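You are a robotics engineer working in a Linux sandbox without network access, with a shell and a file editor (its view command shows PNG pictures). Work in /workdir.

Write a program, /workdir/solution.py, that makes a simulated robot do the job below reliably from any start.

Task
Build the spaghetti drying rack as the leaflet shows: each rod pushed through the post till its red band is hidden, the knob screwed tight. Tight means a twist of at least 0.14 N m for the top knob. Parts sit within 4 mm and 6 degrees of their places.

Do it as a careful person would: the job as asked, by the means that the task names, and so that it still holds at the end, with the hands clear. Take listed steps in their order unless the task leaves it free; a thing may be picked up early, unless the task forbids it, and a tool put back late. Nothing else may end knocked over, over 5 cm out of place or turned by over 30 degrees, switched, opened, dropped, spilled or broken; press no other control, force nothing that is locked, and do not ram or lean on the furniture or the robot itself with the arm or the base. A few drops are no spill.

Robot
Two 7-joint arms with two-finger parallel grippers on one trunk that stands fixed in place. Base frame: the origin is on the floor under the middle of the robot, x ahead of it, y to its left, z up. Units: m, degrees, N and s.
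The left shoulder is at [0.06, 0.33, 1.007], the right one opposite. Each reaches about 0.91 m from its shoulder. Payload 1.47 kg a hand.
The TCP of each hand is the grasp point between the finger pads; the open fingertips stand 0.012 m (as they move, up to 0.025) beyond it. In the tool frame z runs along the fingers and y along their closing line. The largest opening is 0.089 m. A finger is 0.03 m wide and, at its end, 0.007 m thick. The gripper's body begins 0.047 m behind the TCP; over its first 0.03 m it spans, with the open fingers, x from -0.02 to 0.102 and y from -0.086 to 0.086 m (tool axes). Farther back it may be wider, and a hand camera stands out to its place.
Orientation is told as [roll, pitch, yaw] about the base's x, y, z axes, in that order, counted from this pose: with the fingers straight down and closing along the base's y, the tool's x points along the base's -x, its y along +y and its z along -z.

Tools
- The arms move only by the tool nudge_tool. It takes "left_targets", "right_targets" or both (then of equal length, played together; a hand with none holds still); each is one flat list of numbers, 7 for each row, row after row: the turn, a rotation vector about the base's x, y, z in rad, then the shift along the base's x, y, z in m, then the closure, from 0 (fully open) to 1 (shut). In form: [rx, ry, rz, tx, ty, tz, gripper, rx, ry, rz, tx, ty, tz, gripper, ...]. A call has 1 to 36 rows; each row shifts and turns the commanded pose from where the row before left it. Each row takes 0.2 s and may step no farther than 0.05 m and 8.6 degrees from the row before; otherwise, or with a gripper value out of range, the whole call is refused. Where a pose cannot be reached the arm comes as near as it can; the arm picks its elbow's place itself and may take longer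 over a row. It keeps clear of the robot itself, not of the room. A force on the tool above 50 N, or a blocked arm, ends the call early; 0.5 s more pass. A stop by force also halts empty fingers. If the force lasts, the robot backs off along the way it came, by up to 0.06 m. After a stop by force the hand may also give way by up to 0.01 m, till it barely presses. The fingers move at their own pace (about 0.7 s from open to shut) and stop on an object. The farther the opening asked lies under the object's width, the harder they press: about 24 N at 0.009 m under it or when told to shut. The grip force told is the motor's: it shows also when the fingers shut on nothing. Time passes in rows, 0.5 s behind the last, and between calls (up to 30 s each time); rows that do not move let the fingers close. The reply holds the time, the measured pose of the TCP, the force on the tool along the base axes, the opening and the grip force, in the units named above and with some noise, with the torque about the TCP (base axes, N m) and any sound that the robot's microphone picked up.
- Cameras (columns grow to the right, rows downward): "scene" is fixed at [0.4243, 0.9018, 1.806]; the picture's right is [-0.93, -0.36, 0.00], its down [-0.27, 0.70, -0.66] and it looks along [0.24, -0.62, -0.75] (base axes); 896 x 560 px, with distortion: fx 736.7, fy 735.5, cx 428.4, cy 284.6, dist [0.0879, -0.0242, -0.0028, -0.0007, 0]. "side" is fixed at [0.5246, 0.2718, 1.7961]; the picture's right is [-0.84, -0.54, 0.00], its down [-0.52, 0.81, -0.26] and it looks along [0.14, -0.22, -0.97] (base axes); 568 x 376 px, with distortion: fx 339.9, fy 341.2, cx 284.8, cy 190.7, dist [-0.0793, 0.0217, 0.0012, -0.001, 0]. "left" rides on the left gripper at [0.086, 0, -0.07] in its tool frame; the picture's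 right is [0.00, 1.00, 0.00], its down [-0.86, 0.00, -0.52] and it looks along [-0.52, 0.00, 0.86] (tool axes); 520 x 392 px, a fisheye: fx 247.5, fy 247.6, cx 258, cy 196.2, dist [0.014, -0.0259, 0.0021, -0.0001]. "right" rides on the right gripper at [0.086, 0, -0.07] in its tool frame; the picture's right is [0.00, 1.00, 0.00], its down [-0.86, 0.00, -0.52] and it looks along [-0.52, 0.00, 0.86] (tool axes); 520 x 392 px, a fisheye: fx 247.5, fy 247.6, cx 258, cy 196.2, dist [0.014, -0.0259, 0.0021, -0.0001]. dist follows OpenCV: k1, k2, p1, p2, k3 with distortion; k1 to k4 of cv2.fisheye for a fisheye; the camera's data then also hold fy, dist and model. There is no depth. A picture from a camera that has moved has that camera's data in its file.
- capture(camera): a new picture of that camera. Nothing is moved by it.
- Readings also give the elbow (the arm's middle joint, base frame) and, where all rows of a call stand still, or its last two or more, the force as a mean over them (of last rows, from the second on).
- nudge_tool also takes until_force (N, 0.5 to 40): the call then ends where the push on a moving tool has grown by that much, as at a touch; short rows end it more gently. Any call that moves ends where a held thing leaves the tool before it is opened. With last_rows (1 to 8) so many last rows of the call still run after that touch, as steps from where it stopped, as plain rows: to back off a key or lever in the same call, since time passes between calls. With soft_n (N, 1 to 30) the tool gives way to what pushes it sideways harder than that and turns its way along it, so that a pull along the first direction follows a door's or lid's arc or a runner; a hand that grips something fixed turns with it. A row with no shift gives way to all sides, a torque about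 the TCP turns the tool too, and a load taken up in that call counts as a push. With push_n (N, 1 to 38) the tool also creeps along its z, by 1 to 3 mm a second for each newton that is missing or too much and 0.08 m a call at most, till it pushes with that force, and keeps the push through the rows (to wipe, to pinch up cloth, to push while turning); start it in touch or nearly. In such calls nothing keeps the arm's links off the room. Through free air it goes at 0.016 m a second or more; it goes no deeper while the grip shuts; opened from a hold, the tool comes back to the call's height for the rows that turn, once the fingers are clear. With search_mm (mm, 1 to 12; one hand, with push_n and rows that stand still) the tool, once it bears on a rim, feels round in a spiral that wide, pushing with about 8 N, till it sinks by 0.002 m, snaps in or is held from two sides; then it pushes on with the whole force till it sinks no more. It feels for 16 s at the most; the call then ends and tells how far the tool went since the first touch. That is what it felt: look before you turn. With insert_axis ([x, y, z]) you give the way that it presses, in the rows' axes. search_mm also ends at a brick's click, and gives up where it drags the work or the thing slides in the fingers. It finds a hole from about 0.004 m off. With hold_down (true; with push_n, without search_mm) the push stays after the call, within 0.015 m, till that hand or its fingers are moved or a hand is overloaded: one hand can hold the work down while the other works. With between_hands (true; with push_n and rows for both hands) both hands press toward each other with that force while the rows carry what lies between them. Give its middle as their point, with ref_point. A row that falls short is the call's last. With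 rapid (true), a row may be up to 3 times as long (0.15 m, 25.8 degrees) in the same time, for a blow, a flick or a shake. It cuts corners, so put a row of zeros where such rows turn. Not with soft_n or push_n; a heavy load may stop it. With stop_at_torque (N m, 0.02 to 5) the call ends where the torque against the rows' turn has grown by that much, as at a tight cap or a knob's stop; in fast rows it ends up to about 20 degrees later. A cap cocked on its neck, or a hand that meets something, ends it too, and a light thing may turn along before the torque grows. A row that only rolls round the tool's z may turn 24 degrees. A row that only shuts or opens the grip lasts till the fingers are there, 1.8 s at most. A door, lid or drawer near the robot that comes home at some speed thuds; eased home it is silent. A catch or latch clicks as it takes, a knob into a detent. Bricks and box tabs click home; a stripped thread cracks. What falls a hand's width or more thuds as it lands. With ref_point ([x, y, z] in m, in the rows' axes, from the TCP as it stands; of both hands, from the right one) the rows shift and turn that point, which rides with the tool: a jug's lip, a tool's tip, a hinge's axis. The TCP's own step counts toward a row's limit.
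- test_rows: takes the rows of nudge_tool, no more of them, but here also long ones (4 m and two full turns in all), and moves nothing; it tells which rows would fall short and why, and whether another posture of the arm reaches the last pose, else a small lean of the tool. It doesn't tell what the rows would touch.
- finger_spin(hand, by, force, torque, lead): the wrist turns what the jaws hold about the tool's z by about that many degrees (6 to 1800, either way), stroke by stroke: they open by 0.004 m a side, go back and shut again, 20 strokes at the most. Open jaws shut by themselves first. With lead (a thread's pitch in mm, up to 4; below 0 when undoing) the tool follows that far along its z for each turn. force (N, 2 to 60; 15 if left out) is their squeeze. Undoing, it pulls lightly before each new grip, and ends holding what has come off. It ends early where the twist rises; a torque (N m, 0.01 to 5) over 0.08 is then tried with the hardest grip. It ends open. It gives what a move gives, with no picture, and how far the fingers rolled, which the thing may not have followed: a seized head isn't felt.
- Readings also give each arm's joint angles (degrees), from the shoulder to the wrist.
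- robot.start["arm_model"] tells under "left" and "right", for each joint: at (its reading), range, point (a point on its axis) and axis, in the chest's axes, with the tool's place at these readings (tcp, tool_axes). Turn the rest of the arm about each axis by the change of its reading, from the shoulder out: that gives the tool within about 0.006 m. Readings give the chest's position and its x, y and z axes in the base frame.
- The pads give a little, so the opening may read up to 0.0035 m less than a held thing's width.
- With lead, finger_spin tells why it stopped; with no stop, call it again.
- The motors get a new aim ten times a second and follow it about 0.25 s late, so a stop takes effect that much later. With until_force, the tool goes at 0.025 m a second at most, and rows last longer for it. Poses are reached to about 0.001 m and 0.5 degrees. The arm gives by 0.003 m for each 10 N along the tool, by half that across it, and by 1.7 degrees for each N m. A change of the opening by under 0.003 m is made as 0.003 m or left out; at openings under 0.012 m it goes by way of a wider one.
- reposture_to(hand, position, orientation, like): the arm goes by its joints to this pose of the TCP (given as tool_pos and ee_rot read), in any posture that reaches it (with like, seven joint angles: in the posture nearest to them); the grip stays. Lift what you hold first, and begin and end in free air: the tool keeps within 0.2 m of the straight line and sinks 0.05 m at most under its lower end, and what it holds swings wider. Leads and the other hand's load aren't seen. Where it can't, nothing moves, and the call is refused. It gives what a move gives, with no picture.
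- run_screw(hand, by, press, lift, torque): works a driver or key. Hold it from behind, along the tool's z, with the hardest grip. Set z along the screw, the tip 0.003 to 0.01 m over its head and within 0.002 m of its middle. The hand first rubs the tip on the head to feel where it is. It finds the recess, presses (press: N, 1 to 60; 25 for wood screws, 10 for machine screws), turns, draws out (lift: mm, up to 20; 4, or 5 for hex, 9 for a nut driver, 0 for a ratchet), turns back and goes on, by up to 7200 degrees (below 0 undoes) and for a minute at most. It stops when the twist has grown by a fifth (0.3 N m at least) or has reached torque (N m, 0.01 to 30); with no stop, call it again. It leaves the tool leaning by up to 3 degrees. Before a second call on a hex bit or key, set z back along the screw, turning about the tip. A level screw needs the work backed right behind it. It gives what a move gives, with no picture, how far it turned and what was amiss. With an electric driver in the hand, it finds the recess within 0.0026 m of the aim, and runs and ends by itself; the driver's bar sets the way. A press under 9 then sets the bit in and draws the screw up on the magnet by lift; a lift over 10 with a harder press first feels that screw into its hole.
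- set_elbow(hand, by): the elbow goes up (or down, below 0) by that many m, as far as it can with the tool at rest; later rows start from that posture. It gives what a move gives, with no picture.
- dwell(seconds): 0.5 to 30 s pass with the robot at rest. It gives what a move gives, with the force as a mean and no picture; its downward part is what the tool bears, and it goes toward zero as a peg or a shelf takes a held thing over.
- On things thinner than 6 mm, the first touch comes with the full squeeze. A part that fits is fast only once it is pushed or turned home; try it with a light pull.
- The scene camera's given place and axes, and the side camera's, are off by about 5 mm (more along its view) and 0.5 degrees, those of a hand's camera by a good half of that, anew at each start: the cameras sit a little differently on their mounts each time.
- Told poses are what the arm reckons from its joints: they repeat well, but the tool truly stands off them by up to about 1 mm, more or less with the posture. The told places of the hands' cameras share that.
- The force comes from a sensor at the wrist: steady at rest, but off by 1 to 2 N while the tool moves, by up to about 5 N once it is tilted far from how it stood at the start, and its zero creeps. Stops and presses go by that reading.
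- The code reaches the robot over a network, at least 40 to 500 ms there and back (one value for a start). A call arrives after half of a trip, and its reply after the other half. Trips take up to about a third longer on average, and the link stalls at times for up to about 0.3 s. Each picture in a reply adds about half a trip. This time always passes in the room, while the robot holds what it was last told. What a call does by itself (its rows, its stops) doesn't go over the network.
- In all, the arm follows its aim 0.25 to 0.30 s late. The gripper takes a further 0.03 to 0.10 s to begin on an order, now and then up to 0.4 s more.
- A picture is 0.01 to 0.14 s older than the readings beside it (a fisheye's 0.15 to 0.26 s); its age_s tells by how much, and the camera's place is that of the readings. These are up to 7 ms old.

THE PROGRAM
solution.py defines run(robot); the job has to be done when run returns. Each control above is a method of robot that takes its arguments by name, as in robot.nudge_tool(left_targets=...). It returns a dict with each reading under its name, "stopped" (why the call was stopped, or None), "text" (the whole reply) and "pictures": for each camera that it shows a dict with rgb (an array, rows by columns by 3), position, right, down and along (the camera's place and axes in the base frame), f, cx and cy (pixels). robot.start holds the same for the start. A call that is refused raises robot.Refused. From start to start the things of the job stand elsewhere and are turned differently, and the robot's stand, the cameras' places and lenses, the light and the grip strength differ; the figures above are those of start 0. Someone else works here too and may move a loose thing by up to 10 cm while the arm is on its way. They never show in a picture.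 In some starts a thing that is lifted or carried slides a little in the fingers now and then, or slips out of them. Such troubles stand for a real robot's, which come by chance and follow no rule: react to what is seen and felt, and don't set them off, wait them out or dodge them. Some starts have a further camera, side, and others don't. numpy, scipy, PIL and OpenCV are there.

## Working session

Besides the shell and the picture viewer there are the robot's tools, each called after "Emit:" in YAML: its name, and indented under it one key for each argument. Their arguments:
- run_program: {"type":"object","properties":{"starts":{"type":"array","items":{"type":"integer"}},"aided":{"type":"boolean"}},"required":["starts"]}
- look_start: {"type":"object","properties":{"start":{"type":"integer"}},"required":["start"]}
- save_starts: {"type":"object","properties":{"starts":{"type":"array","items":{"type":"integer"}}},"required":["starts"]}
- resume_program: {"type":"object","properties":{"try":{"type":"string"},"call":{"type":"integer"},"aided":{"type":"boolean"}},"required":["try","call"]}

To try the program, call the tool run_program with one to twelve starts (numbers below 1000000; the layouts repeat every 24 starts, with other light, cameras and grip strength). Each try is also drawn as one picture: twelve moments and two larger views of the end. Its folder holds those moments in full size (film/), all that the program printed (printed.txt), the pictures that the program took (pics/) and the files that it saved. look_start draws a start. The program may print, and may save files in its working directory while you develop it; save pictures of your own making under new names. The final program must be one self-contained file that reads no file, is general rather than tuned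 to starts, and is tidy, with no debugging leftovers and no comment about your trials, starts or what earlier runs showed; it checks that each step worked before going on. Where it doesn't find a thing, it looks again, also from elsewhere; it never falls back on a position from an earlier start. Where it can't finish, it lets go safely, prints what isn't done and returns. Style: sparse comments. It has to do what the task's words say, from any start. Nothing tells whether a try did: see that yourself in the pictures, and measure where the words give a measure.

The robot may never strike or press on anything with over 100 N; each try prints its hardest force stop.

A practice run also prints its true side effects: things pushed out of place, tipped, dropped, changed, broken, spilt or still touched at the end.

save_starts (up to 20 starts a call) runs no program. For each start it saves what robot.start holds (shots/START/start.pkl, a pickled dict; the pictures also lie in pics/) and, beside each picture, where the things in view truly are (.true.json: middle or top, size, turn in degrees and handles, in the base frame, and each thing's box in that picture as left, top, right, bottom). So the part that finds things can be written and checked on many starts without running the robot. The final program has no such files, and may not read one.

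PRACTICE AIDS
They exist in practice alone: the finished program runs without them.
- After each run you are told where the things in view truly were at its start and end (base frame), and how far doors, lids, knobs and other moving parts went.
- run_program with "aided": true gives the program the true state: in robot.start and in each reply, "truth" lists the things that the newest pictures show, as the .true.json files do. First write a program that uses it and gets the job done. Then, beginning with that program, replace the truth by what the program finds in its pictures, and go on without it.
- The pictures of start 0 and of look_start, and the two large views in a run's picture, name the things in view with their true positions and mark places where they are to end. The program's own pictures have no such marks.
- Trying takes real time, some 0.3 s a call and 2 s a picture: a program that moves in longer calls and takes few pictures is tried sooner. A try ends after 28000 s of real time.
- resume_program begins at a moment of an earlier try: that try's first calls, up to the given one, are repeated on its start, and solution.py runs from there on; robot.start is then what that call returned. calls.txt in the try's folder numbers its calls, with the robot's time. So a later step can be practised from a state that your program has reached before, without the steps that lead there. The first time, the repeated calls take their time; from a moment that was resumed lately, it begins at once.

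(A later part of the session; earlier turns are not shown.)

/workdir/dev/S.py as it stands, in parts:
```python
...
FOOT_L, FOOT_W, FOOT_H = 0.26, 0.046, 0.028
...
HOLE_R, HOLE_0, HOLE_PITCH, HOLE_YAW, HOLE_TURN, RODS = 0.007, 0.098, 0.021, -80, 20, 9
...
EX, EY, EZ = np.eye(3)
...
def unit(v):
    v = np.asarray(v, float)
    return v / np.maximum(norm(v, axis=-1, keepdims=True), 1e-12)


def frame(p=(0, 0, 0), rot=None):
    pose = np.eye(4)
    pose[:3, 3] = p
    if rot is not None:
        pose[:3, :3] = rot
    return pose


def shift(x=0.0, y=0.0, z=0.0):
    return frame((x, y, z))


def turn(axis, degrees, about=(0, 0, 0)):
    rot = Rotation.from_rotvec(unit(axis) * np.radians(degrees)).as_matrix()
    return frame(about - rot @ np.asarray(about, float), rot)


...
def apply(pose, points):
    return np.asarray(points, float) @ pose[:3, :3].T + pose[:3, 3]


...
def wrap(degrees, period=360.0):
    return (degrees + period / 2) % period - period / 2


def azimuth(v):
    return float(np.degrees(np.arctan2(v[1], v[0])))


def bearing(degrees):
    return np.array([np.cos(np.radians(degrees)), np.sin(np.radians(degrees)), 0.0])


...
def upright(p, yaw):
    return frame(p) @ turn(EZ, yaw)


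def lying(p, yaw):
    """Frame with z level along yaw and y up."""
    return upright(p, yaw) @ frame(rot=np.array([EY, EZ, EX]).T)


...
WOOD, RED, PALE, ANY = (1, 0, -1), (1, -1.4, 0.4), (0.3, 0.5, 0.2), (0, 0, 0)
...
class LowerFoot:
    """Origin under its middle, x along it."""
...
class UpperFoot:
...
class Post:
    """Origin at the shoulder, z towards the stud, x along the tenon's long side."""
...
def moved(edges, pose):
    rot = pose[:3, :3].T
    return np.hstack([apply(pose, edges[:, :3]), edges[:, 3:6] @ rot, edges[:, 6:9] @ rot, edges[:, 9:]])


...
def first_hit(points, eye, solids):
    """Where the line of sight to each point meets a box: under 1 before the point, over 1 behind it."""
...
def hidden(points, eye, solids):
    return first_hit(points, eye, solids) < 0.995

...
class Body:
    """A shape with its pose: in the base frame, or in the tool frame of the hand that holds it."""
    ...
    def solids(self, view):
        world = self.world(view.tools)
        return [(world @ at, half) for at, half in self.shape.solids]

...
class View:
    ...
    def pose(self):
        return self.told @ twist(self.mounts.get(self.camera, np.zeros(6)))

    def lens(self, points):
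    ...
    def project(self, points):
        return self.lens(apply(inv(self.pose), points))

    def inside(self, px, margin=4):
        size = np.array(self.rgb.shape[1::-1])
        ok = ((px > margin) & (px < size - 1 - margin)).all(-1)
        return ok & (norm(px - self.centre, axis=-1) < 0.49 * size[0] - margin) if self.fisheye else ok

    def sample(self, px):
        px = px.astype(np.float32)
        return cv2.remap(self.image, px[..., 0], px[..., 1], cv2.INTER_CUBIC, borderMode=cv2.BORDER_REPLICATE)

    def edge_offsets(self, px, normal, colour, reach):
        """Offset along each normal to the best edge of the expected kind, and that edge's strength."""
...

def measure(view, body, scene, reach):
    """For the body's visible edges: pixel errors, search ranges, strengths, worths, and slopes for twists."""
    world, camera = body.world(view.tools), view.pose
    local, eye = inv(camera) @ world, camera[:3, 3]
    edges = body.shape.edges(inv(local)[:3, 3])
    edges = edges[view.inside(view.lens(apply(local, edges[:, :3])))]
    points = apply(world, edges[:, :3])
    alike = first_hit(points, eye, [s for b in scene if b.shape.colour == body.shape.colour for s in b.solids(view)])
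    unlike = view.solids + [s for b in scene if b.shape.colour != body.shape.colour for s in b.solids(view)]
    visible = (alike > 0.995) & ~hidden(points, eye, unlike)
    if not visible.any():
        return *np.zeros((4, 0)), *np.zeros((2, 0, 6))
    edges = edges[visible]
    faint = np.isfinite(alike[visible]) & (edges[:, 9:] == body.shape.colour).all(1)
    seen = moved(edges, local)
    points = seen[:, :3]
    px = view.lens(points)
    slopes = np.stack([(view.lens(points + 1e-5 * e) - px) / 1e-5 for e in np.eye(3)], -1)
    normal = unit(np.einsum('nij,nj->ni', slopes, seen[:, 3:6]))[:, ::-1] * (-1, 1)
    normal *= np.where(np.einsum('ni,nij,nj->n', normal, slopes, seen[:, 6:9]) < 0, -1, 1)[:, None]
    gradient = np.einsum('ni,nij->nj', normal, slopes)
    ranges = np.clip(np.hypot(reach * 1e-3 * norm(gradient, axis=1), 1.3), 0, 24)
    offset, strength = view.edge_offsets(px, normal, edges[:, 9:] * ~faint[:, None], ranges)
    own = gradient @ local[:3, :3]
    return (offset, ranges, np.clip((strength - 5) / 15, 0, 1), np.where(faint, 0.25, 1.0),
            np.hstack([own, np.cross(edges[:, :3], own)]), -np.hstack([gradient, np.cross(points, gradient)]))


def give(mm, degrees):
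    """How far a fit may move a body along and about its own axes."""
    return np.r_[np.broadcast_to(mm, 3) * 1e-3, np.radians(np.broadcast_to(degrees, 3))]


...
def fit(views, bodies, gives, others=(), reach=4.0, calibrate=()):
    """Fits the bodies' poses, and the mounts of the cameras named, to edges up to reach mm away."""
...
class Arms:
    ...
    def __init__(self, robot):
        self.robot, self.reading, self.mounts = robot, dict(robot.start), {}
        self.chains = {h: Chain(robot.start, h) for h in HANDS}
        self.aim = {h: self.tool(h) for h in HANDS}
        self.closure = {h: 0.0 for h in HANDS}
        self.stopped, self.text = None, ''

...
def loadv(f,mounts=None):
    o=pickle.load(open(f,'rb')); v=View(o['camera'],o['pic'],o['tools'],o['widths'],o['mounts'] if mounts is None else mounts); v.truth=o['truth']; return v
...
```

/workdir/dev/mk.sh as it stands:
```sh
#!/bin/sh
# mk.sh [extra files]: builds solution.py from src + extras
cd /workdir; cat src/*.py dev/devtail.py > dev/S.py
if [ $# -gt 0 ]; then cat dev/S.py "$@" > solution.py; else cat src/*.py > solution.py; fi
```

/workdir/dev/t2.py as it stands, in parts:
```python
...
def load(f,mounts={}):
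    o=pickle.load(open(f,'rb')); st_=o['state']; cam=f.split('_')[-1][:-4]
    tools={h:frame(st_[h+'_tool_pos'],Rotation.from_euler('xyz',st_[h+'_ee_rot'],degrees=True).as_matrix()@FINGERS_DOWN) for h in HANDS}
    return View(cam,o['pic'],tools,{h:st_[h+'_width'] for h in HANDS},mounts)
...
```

```bash
cd /workdir; cat > src/d_find.py <<'EOF'


# ---------------------------------------------------------------- finding the parts

CELL = 0.003
GRID = np.stack(np.meshgrid(np.arange(0.35, 1.1, CELL), np.arange(-0.75, 0.75, CELL), [0.0], indexing='ij'), -1)[:, :, 0]


def top_down(view, z):
    """The picture laid on the level plane at z; nan where the plane is out of sight."""
    points = GRID + z * EZ
    px = view.project(points)
    coarse = points[::4, ::4]
    covered = hidden(coarse.reshape(-1, 3), view.pose[:3, 3], view.solids).reshape(coarse.shape[:2])
    covered = cv2.resize(cv2.dilate(covered.astype(np.uint8), np.ones((3, 3))), GRID.shape[1::-1])
    return np.where((view.inside(px) & (covered == 0))[..., None], view.sample(px), np.nan)


def woodness(colour):
    return np.clip(np.minimum(colour[..., 0] - colour[..., 2], 2.5 * (colour[..., 1] - colour[..., 2])), 0, 100) / 100


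def redness(colour):
    return np.clip((colour @ (1, -2, 1)) / (colour.sum(-1) + 30) * 3, 0, 1)


def agreed(views, z, quality):
    """How much of a quality the plane at z has in all views that show it."""
    return np.nan_to_num(np.fmin.reduce([quality(top_down(view, z)) for view in views])).astype(np.float32)


def peaks(image, length, width, margin, count, step=4):
    """The best places and yaws for a bright rectangle, as (score, point, yaw)."""
    r = np.arange(-int(length / 2 / CELL) - 8, int(length / 2 / CELL) + 9) * CELL
    offsets = np.stack(np.meshgrid(r, r, [0.0], indexing='ij'), -1)[:, :, 0]
    yaws, scores = range(0, 180, step), []
    for yaw in yaws:
        along, across = abs(offsets @ bearing(yaw)) - length / 2, abs(offsets @ bearing(yaw + 90)) - width / 2
        inner = np.clip(0.5 - np.maximum(along, across) / CELL, 0, 1)
        sides = (along < 0) & (across > CELL / 2) & (across < margin)
        ends = (across < 0) & (along > CELL / 2) & (along < margin)
        scores.append(cv2.filter2D(image, -1, inner / inner.sum() - 0.7 * sides / sides.sum() - 0.3 * ends / ends.sum()))
    best, which, found = np.max(scores, 0), np.argmax(scores, 0), []
    for _ in range(count):
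        i = np.unravel_index(best.argmax(), best.shape)
        found.append((best[i], GRID[i], yaws[which[i]]))
        away = GRID - GRID[i]
        best[(abs(away @ bearing(found[-1][2])) < 0.6 * length) & (abs(away @ bearing(found[-1][2] + 90)) < width)] = -1
    return found
EOF
sed -i 's/self.robot, self.reading, self.mounts = robot, dict(robot.start), {}/self.robot, self.reading, self.mounts = robot, dict(robot.start), {c: np.zeros(6) for c in HANDS + ("scene",)}/' src/e_arm.py
sh dev/mk.sh; cat > dev/t9.py <<'EOF'
from S import *
import glob,sys
ims=[]
for s in (1,5,7,8,10,13,15,16,18,19,21,23):
    d=f'/workdir/runs/017_start{s}/'
    vs=[loadv(d+f'v00{i}.pkl') for i in (1,2,3)]
    t=time.time(); W=agreed(vs,.768,woodness); R=agreed(vs,.770,redness); t1=time.time()
    pk=peaks(W,.26,.043,.012,6); t2=time.time()
    T=[t for t in vs[2].truth if t['name'] in('lower foot','upper foot','rack post')]
    out=[]
    for t_ in T:
        c=np.array(t_['centre']); j=int(np.argmin([norm((p[1]-c)[:2]) for p in pk])); p=pk[j]; yw=t_['yaw']+(90 if 'post' in t_['name'] else 0)
        e=p[1]-c; out.append(f"{t_['name'][:4]} #{j} {p[0]:.2f} al{e@bearing(yw)*1e3:.0f} ac{e@bearing(yw+90)*1e3:.0f} y{wrap(p[2]-yw,180):.0f}")
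    print(s,out,[round(float(p[0]),2) for p in pk[3:]],f'{t1-t:.1f} {t2-t1:.1f}')
    ims.append((np.dstack([W*0,W,np.maximum(W,R)])*255).astype(np.uint8)[::-1,::-1])
cv2.imwrite('v/a.png',np.vstack([np.hstack(ims[i:i+3]) for i in (0,3,6)]))
EOF
cd dev; python t9.py
```

```text
1 ['lowe #0 0.44 al-1 ac-4 y-1', 'uppe #1 0.38 al0 ac-2 y-1', 'rack #3 0.26 al-36 ac5 y0'] [0.26, 0.23, 0.23] 0.2 0.4
5 ['lowe #0 0.43 al-6 ac-2 y-1', 'uppe #1 0.28 al7 ac4 y1', 'rack #3 0.23 al-39 ac14 y-3'] [0.23, 0.22, 0.2] 0.2 0.3
7 ['lowe #0 0.54 al1 ac-1 y-1', 'uppe #3 0.32 al5 ac5 y0', 'rack #2 0.32 al-39 ac8 y0'] [0.32, 0.31, 0.31] 0.2 0.3
8 ['lowe #0 0.50 al-0 ac-11 y1', 'uppe #3 0.27 al-9 ac7 y4', 'rack #1 0.34 al13 ac10 y0'] [0.27, 0.27, 0.27] 0.2 0.4
10 ['lowe #0 0.49 al2 ac-4 y2', 'uppe #3 0.30 al-4 ac3 y0', 'rack #2 0.31 al-36 ac0 y0'] [0.3, 0.22, 0.22] 0.2 0.4
13 ['lowe #0 0.41 al-2 ac-4 y2', 'uppe #1 0.38 al-1 ac-3 y0', 'rack #2 0.30 al-42 ac10 y0'] [0.28, 0.27, 0.26] 0.2 0.4
15 ['lowe #1 0.41 al-3 ac-7 y-2', 'uppe #0 0.42 al-0 ac-6 y0', 'rack #3 0.29 al-41 ac7 y1'] [0.29, 0.27, 0.26] 0.2 0.3
16 ['lowe #0 0.43 al4 ac-5 y-2', 'uppe #1 0.34 al2 ac-0 y-1', 'rack #2 0.32 al-34 ac1 y-1'] [0.3, 0.28, 0.27] 0.2 0.3
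18 ['lowe #0 0.56 al-2 ac-4 y-2', 'uppe #2 0.37 al2 ac8 y0', 'rack #1 0.42 al-42 ac11 y0'] [0.32, 0.31, 0.3] 0.2 0.3
19 ['lowe #0 0.47 al2 ac-6 y1', 'uppe #1 0.33 al0 ac-4 y0', 'rack #2 0.27 al-43 ac2 y0'] [0.25, 0.23, 0.23] 0.2 0.3
21 ['lowe #0 0.42 al5 ac-5 y-2', 'uppe #2 0.28 al-0 ac1 y-1', 'rack #1 0.32 al-42 ac0 y-3'] [0.25, 0.24, 0.22] 0.2 0.3
23 ['lowe #0 0.46 al-4 ac-4 y-1', 'uppe #1 0.30 al-1 ac-1 y0', 'rack #4 0.23 al-42 ac5 y0'] [0.25, 0.23, 0.22] 0.2 0.3
```

View /workdir/dev/v/a.png

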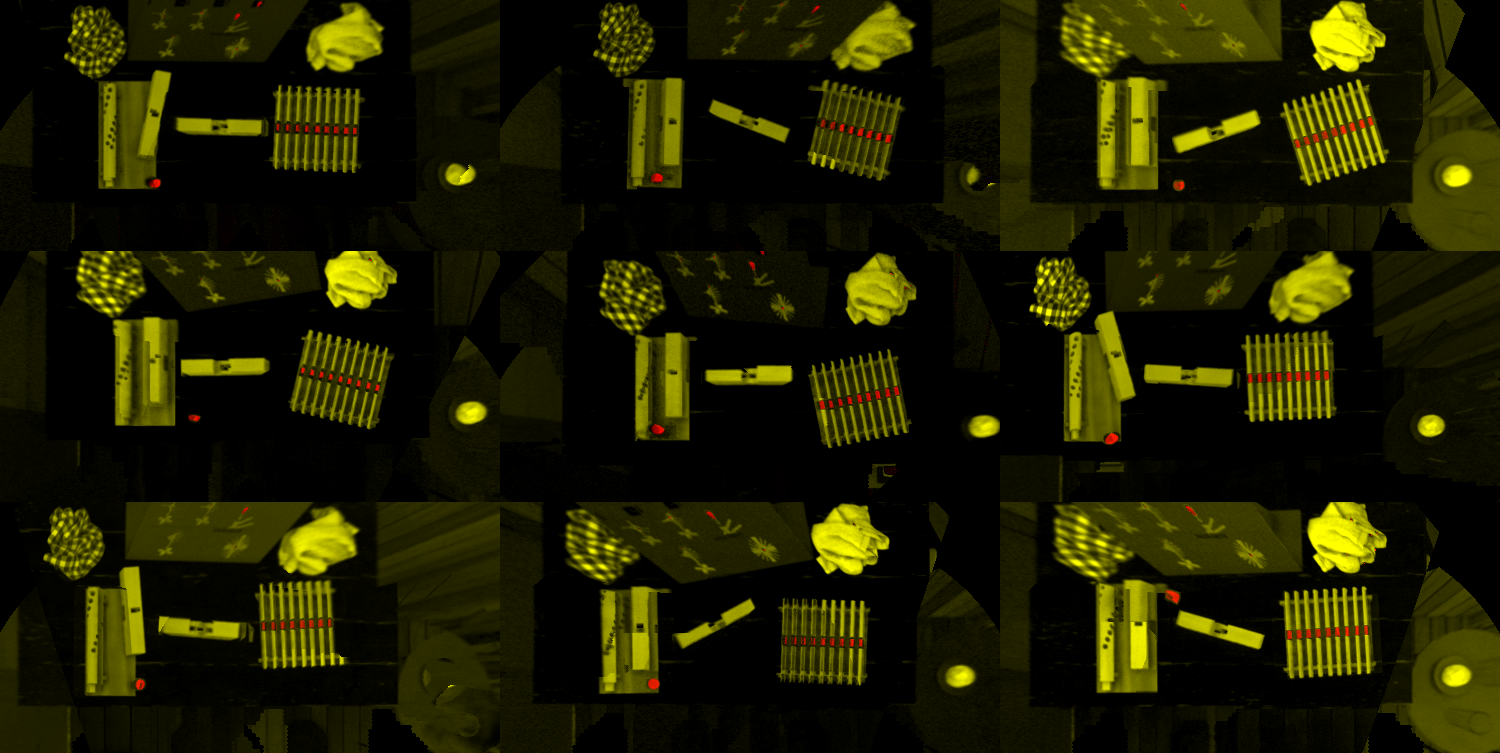

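```bash
cd /workdir; python - <<'EOF'
import re
s=open('src/c_fit.py').read()
a=s.index('def measure('); b=s.index('def give(')
s=s[:a]+'''def trace(view, body, scene):
    """The body's visible edges in its own and the camera's frame, their normals in the picture, and slopes."""
    world, camera = body.world(view.tools), view.pose
    local, eye = inv(camera) @ world, camera[:3, 3]
    edges = body.shape.edges(inv(local)[:3, 3])
    edges = edges[view.inside(view.lens(apply(local, edges[:, :3])))]
    points = apply(world, edges[:, :3])
    alike = first_hit(points, eye, [s for b in scene if b.shape.colour == body.shape.colour for s in b.solids(view)])
    unlike = view.solids + [s for b in scene if b.shape.colour != body.shape.colour for s in b.solids(view)]
    visible = (alike > 0.995) & ~hidden(points, eye, unlike)
    edges = edges[visible]
    faint = np.isfinite(alike[visible]) & (edges[:, 9:] == body.shape.colour).all(1)
    edges[faint, 9:] = ANY
    seen = moved(edges, local)
    px = view.lens(seen[:, :3])
    slopes = np.stack([(view.lens(seen[:, :3] + 1e-5 * e) - px) / 1e-5 for e in np.eye(3)], -1)
    normal = unit(np.einsum('nij,nj->ni', slopes, seen[:, 3:6]))[:, ::-1] * (-1, 1)
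    normal *= np.where(np.einsum('ni,nij,nj->n', normal, slopes, seen[:, 6:9]) < 0, -1, 1)[:, None]
    gradient = np.einsum('ni,nij->nj', normal, slopes)
    return edges, seen[:, :3], normal, gradient, gradient @ local[:3, :3], np.where(faint, 0.25, 1.0)


def measure(view, body, scene, reach):
    """For the body's visible edges: pixel errors, search ranges, strengths, worths, and slopes for twists."""
    edges, points, normal, gradient, own, worth = trace(view, body, scene)
    if not len(edges):
        return *np.zeros((4, 0)), *np.zeros((2, 0, 6))
    ranges = np.clip(np.hypot(reach * 1e-3 * norm(gradient, axis=1), 1.3), 0, 24)
    offset, strength = view.edge_offsets(view.lens(points), normal, edges[:, 9:], ranges)
    return (offset, ranges, np.clip((strength - 5) / 15, 0, 1), worth,
            np.hstack([own, np.cross(edges[:, :3], own)]), -np.hstack([gradient, np.cross(points, gradient)]))


def slide(views, body, shifts, others=()):
    """Moves the body by the one of these shifts, in its own axes, at which its edges show best."""
    merit = np.zeros(len(shifts))
    for view in views:
        edges, points, normal, *_ = trace(view, body, [body] + [b for b in others if b is not body])
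        if len(edges):
            px = view.lens(points + (shifts @ (inv(view.pose) @ body.world(view.tools))[:3, :3].T)[:, None])
            fall = ((view.sample(px - 1.5 * normal) - view.sample(px + 1.5 * normal)) * edges[:, 9:]).sum(2)
            merit += np.tanh(fall / 40).sum(1)
    body.pose = body.pose @ frame(shifts[merit.argmax()])
    return merit.max()


def along(axis, span, step=0.002):
    return np.outer(np.arange(-span, span + step / 2, step), axis)


'''+s[b:]
open('src/c_fit.py','w').write(s)
s=open('src/d_find.py').read()
s=s.replace("np.clip(np.minimum(colour[..., 0] - colour[..., 2], 2.5 * (colour[..., 1] - colour[..., 2])), 0, 100) / 100","np.clip((colour[..., 0] - colour[..., 2]) / 60, 0, 1) * np.clip(colour[..., 1] / 140, 0, 1)")
s+='''

LEVEL_FOOT, LEVEL_BAR = give((12, 12, 8), (0.5, 0.5, 5)), give((12, 8, 12), (0.5, 5, 12))


def foot_at(views, shape, point, yaw, others=()):
    foot = Body(shape, upright(point - FOOT_H * EZ, yaw))
    fit(views, [foot], [LEVEL_FOOT], others, reach=10)
    slide(views, foot, along(EX, 0.03), others)
    fit(views, [foot], [LEVEL_FOOT], others)
    return foot


def post_at(views, point, yaw, others=()):
    """Tries the post both ways round and at every roll."""
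    line = Body(Post(RODS), lying(point, yaw) @ shift(z=-0.13))
    fit(views, [line], [LEVEL_BAR], others, reach=10)
    ways = [line.pose, line.pose @ turn(EY, 180, (0, 0, 0.13))]
    posts = [Body(Post(), way @ turn(EZ, roll)) for way in ways for roll in range(0, 180, 15)]
    post = max(posts, key=lambda body: slide(views, body, along(EZ, 0.05), others))
    fit(views, [post], [give(4, (1, 1, 10))], others)
    return post
'''
open('src/d_find.py','w').write(s)
EOF
sh dev/mk.sh; cat > dev/t9.py <<'EOF'
from S import *
import glob,sys
ims=[]
for s in (1,5,7,8,10,13,15,16,18,19,21,23):
    d=f'/workdir/runs/017_start{s}/'
    vs=[loadv(d+f'v00{i}.pkl') for i in (1,2,3)]
    W=agreed(vs,.768,woodness); W=cv2.morphologyEx(W,cv2.MORPH_CLOSE,np.ones((4,4)))
    pk=peaks(W,.27,.041,.012,6); t2=time.time()
    T=[t for t in vs[2].truth if t['name'] in('lower foot','upper foot','rack post')]
    print('start',s)
    for sc,p,yaw in pk:
        nm=min(T,key=lambda t:norm((p-t['centre'])[:2])); c=np.array(nm['centre']); dd=norm((p-c)[:2])
        p=p+.768*EZ
        a,b,po=foot_at(vs,LowerFoot(),p,yaw),foot_at(vs,UpperFoot(),p,yaw),post_at(vs,p,yaw)
        B={'l':a,'u':b,'r':po}[nm['name'][0]]; e=apply(B.pose,(0,0,.134 if B is po else .014))-c
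        if dd<.06: print(f"  {sc:.2f} {nm['name'][:5]} L{a.score:.2f} U{b.score:.2f} P{po.score:.2f}",np.round(e*1e3), f"roll {np.degrees(np.arcsin(po.pose[2,0])):.0f} dir {azimuth(po.pose[:3,2]):.0f}" if B is po else '')
        else: print(f"  {sc:.2f} - L{a.score:.2f} U{b.score:.2f} P{po.score:.2f}",end='')
    print(f' {time.time()-t2:.1f}s')
EOF
cd dev; python t9.py
```

```text
start 1
  0.53 upper L0.51 U0.75 P0.30 [-6. -0.  6.] 
  0.52 lower L0.57 U0.43 P0.34 [ 4.  1. -5.] 
  0.32 rack  L0.35 U0.36 P0.74 [-8. -1.  4.] roll 1 dir -0
  0.26 upper L0.36 U0.30 P0.26 [-28. -47.  -4.] 
  0.23 - L0.51 U0.59 P0.39  0.22 - L0.41 U0.46 P0.36 2.4s
start 5
  0.43 lower L0.67 U0.49 P0.33 [ 7.  5. -9.] 
  0.37 upper L0.48 U0.69 P0.36 [  6.   5. -10.] 
  0.25 rack  L0.29 U0.35 P0.76 [ 4.  7. -6.] roll 2 dir -2
  0.22 - L0.27 U0.31 P0.26  0.18 - L0.31 U0.37 P0.34  0.17 - L0.24 U0.26 P0.32 2.4s
start 7
  0.58 lower L0.69 U0.52 P0.33 [2. 2. 0.] 
  0.40 upper L0.53 U0.97 P0.36 [2. 2. 2.] 
  0.36 rack  L0.41 U0.56 P0.90 [0. 3. 3.] roll 2 dir 0
  0.35 - L0.40 U0.31 P0.36  0.35 - L0.44 U0.50 P0.34  0.32 - L0.45 U0.47 P0.32 2.4s
start 8
  0.65 lower L0.65 U0.44 P0.38 [-3. -0.  3.] 
  0.48 upper L0.54 U0.74 P0.36 [-21.  -5.  16.] 
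  0.44 rack  L0.39 U0.47 P0.65 [-15.  14.  -1.] roll 2 dir -0
  0.26 - L0.36 U0.33 P0.29  0.25 - L0.20 U0.24 P0.20  0.25 upper L0.32 U0.27 P0.29 [-35. -47.  -2.] 
 2.3s
start 10
  0.66 lower L0.78 U0.52 P0.32 [ 3.  0. -2.] 
  0.61 upper L0.57 U0.74 P0.34 [ 3.  2. -4.] 
  0.40 rack  L0.35 U0.56 P0.67 [-8.  4. -7.] roll 1 dir -0
  0.34 - L0.32 U0.29 P0.20  0.28 upper L0.31 U0.27 P0.25 [-22. -59.   8.] 
  0.25 - L0.41 U0.36 P0.28 2.4s
start 13
  0.56 upper L0.52 U0.83 P0.35 [-4.  2.  2.] 
  0.50 lower L0.85 U0.58 P0.32 [ 1.  0. -1.] 
  0.38 rack  L0.41 U0.50 P0.70 [-8.  3.  6.] roll 1 dir 0
  0.34 - L0.45 U0.59 P0.38  0.32 - L0.45 U0.58 P0.44  0.31 - L0.41 U0.55 P0.35 2.2s
start 15
  0.51 upper L0.55 U0.85 P0.33 [  4.   5. -16.] 
  0.43 lower L0.61 U0.49 P0.30 [-2. -1. -7.] 
  0.32 rack  L0.37 U0.42 P0.87 [  1.   7. -11.] roll 2 dir -0
  0.31 - L0.48 U0.65 P0.32  0.29 - L0.45 U0.61 P0.38  0.27 - L0.40 U0.52 P0.31 2.4s
start 16
  0.52 lower L0.66 U0.37 P0.30 [ 7. -0. -7.] 
  0.47 upper L0.47 U0.74 P0.36 [-5.  2. -9.] 
  0.44 rack  L0.46 U0.43 P0.70 [  7.   4. -10.] roll 2 dir 0
  0.29 - L0.43 U0.51 P0.34  0.23 - L0.33 U0.29 P0.21  0.21 - L0.22 U0.24 P0.17 2.3s
start 18
  0.67 lower L0.72 U0.62 P0.32 [0. 6. 3.] 
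  0.52 rack  L0.45 U0.43 P0.87 [-5.  4.  6.] roll 2 dir 0
  0.51 upper L0.59 U0.94 P0.34 [-3.  5.  5.] 
  0.36 - L0.39 U0.49 P0.37  0.34 - L0.49 U0.60 P0.34  0.34 - L0.43 U0.51 P0.39 2.3s
start 19
  0.51 lower L0.70 U0.55 P0.31 [-7. -2.  7.] 
  0.50 upper L0.56 U0.88 P0.30 [-4. -3.  3.] 
  0.34 rack  L0.36 U0.43 P0.85 [-4. -3.  1.] roll 1 dir -0
  0.19 - L0.33 U0.31 P0.26  0.18 - L0.24 U0.25 P0.20  0.18 - L0.20 U0.20 P0.20 2.1s
start 21
  0.51 lower L0.61 U0.47 P0.28 [1. 2. 3.] 
  0.45 upper L0.49 U0.75 P0.35 [  5.  11. -19.] 
  0.38 rack  L0.37 U0.48 P0.58 [  4.  16. -22.] roll 3 dir -1
  0.31 - L0.44 U0.53 P0.32  0.24 - L0.33 U0.35 P0.22  0.23 - L0.34 U0.32 P0.20 2.2s
start 23
  0.50 lower L0.85 U0.65 P0.32 [-2.  2.  0.] 
  0.42 upper L0.60 U0.93 P0.29 [-3.  2. -0.] 
  0.27 rack  L0.32 U0.40 P0.84 [-5.  2.  1.] roll 1 dir 0
  0.25 - L0.47 U0.49 P0.32  0.24 - L0.47 U0.55 P0.33  0.24 - L0.44 U0.53 P0.32 2.4s
```

```bash
cd /workdir; grep -rl "test_rows" runs/*/solution.py | head; for f in $(grep -rl "test_rows" runs/*/solution.py | head -3); do d=$(dirname $f); grep -i -m8 "row" $d/printed.txt | cut -c1-400; done; python - <<'EOF'
import pickle
s=pickle.load(open('shots/0/start.pkl','rb')); print(s['arm_model']['left']['range'], s['arm_model']['right']['range']); print(s['arm_model']['right']['axis'],s['arm_model']['right']['point'])
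EOF
grep -rh "out of reach\|joints allow" runs/*/printed.txt | cut -c1-300 | sort | uniq -c | sort -rn | head -8
```

```text
runs/006_start24/solution.py
runs/007_start24/solution.py
touch 49.8 [0.5992, 0.0995, 0.7645] [0.0, 0.2, 180.0] [0.2, 0.0, 0.0] [0.02, 0.04, 0.0] 0.0 21.8 [0.2, 41.0, 26.9, 98.7, -24.4, 46.0, 38.5] stopped in row 9 (left hand): the force on the tool changed by as much as was asked; the commanded pose now lies on the row's line, as far along as the tool got
stopped in row 9 (left hand): the force on the tool changed by as much as was asked; the commanded pose now lies on the row's line, as far along as the tool got
{'stopped': None, 'text': 'left hand would fall short: row 1 (row 1: the arm is stretched; short by 0.184 m and 0.0 degrees; no clear posture reaches the last pose from here)', 'left hand would fall short': 'row 1 (row 1: the arm is stretched; short by 0.184 m and 0.0 degrees; no clear posture reaches the last pose from here)', 'pictures': {}}
every row is in reach
[[-175.0, 175.0], [-116.0, 118.0], [-175.0, 175.0], [-3.0, 181.0], [-175.0, 175.0], [-95.0, 178.0], [-175.0, 175.0]] [[-175.0, 175.0], [-116.0, 118.0], [-175.0, 175.0], [-3.0, 181.0], [-175.0, 175.0], [-95.0, 178.0], [-175.0, 175.0]]
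[[0.0, 0.0, 1.0], [-0.9885, -0.1514, 0.0], [0.1004, -0.6554, 0.7486], [-0.613, 0.5519, 0.5654], [0.6742, 0.7384, 0.0103], [-0.7385, 0.6743, -0.001], [0.0023, 0.001, -1.0]] [[0.06, -0.33, 0.0], [0.06, -0.33, 0.0], [0.0894, -0.522, 0.2193], [0.1306, -0.495, 0.2375], [0.3934, -0.2721, 0.305], [0.3934, -0.2721, 0.305], [0.4449, -0.2158, 0.2081]]
      3 right joints allow a turn about the tool's z of: [330.0, -20.0]
      2 left joints allow a turn about the tool's z of: [230.0, -180.0]
      1 right hand out of reach, approached as far as the arm can: row 11 (row 11: the arm is stretched; short by 0.012 m and 1.0 degrees)
      1 right hand out of reach, approached as far as the arm can: row 1 (row 1: the arm is stretched; short by 0.033 m and 0.0 degrees)
      1 right hand out of reach, approached as far as the arm can: row 1 (row 1: the arm is stretched; short by 0.031 m and 0.0 degrees)
      1 left joints allow a turn about the tool's z of: [50.0, -330.0]
      1 left joints allow a turn about the tool's z of: [40.0, -360.0]
      1   [call 101 nudge_tool]  ['left hand out of reach, approached as far as the arm can: row 3 (row 3: joint 2, 6 at its end (1 is at the shoulder); short by 0.008 m and 0.0 degrees)']
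```

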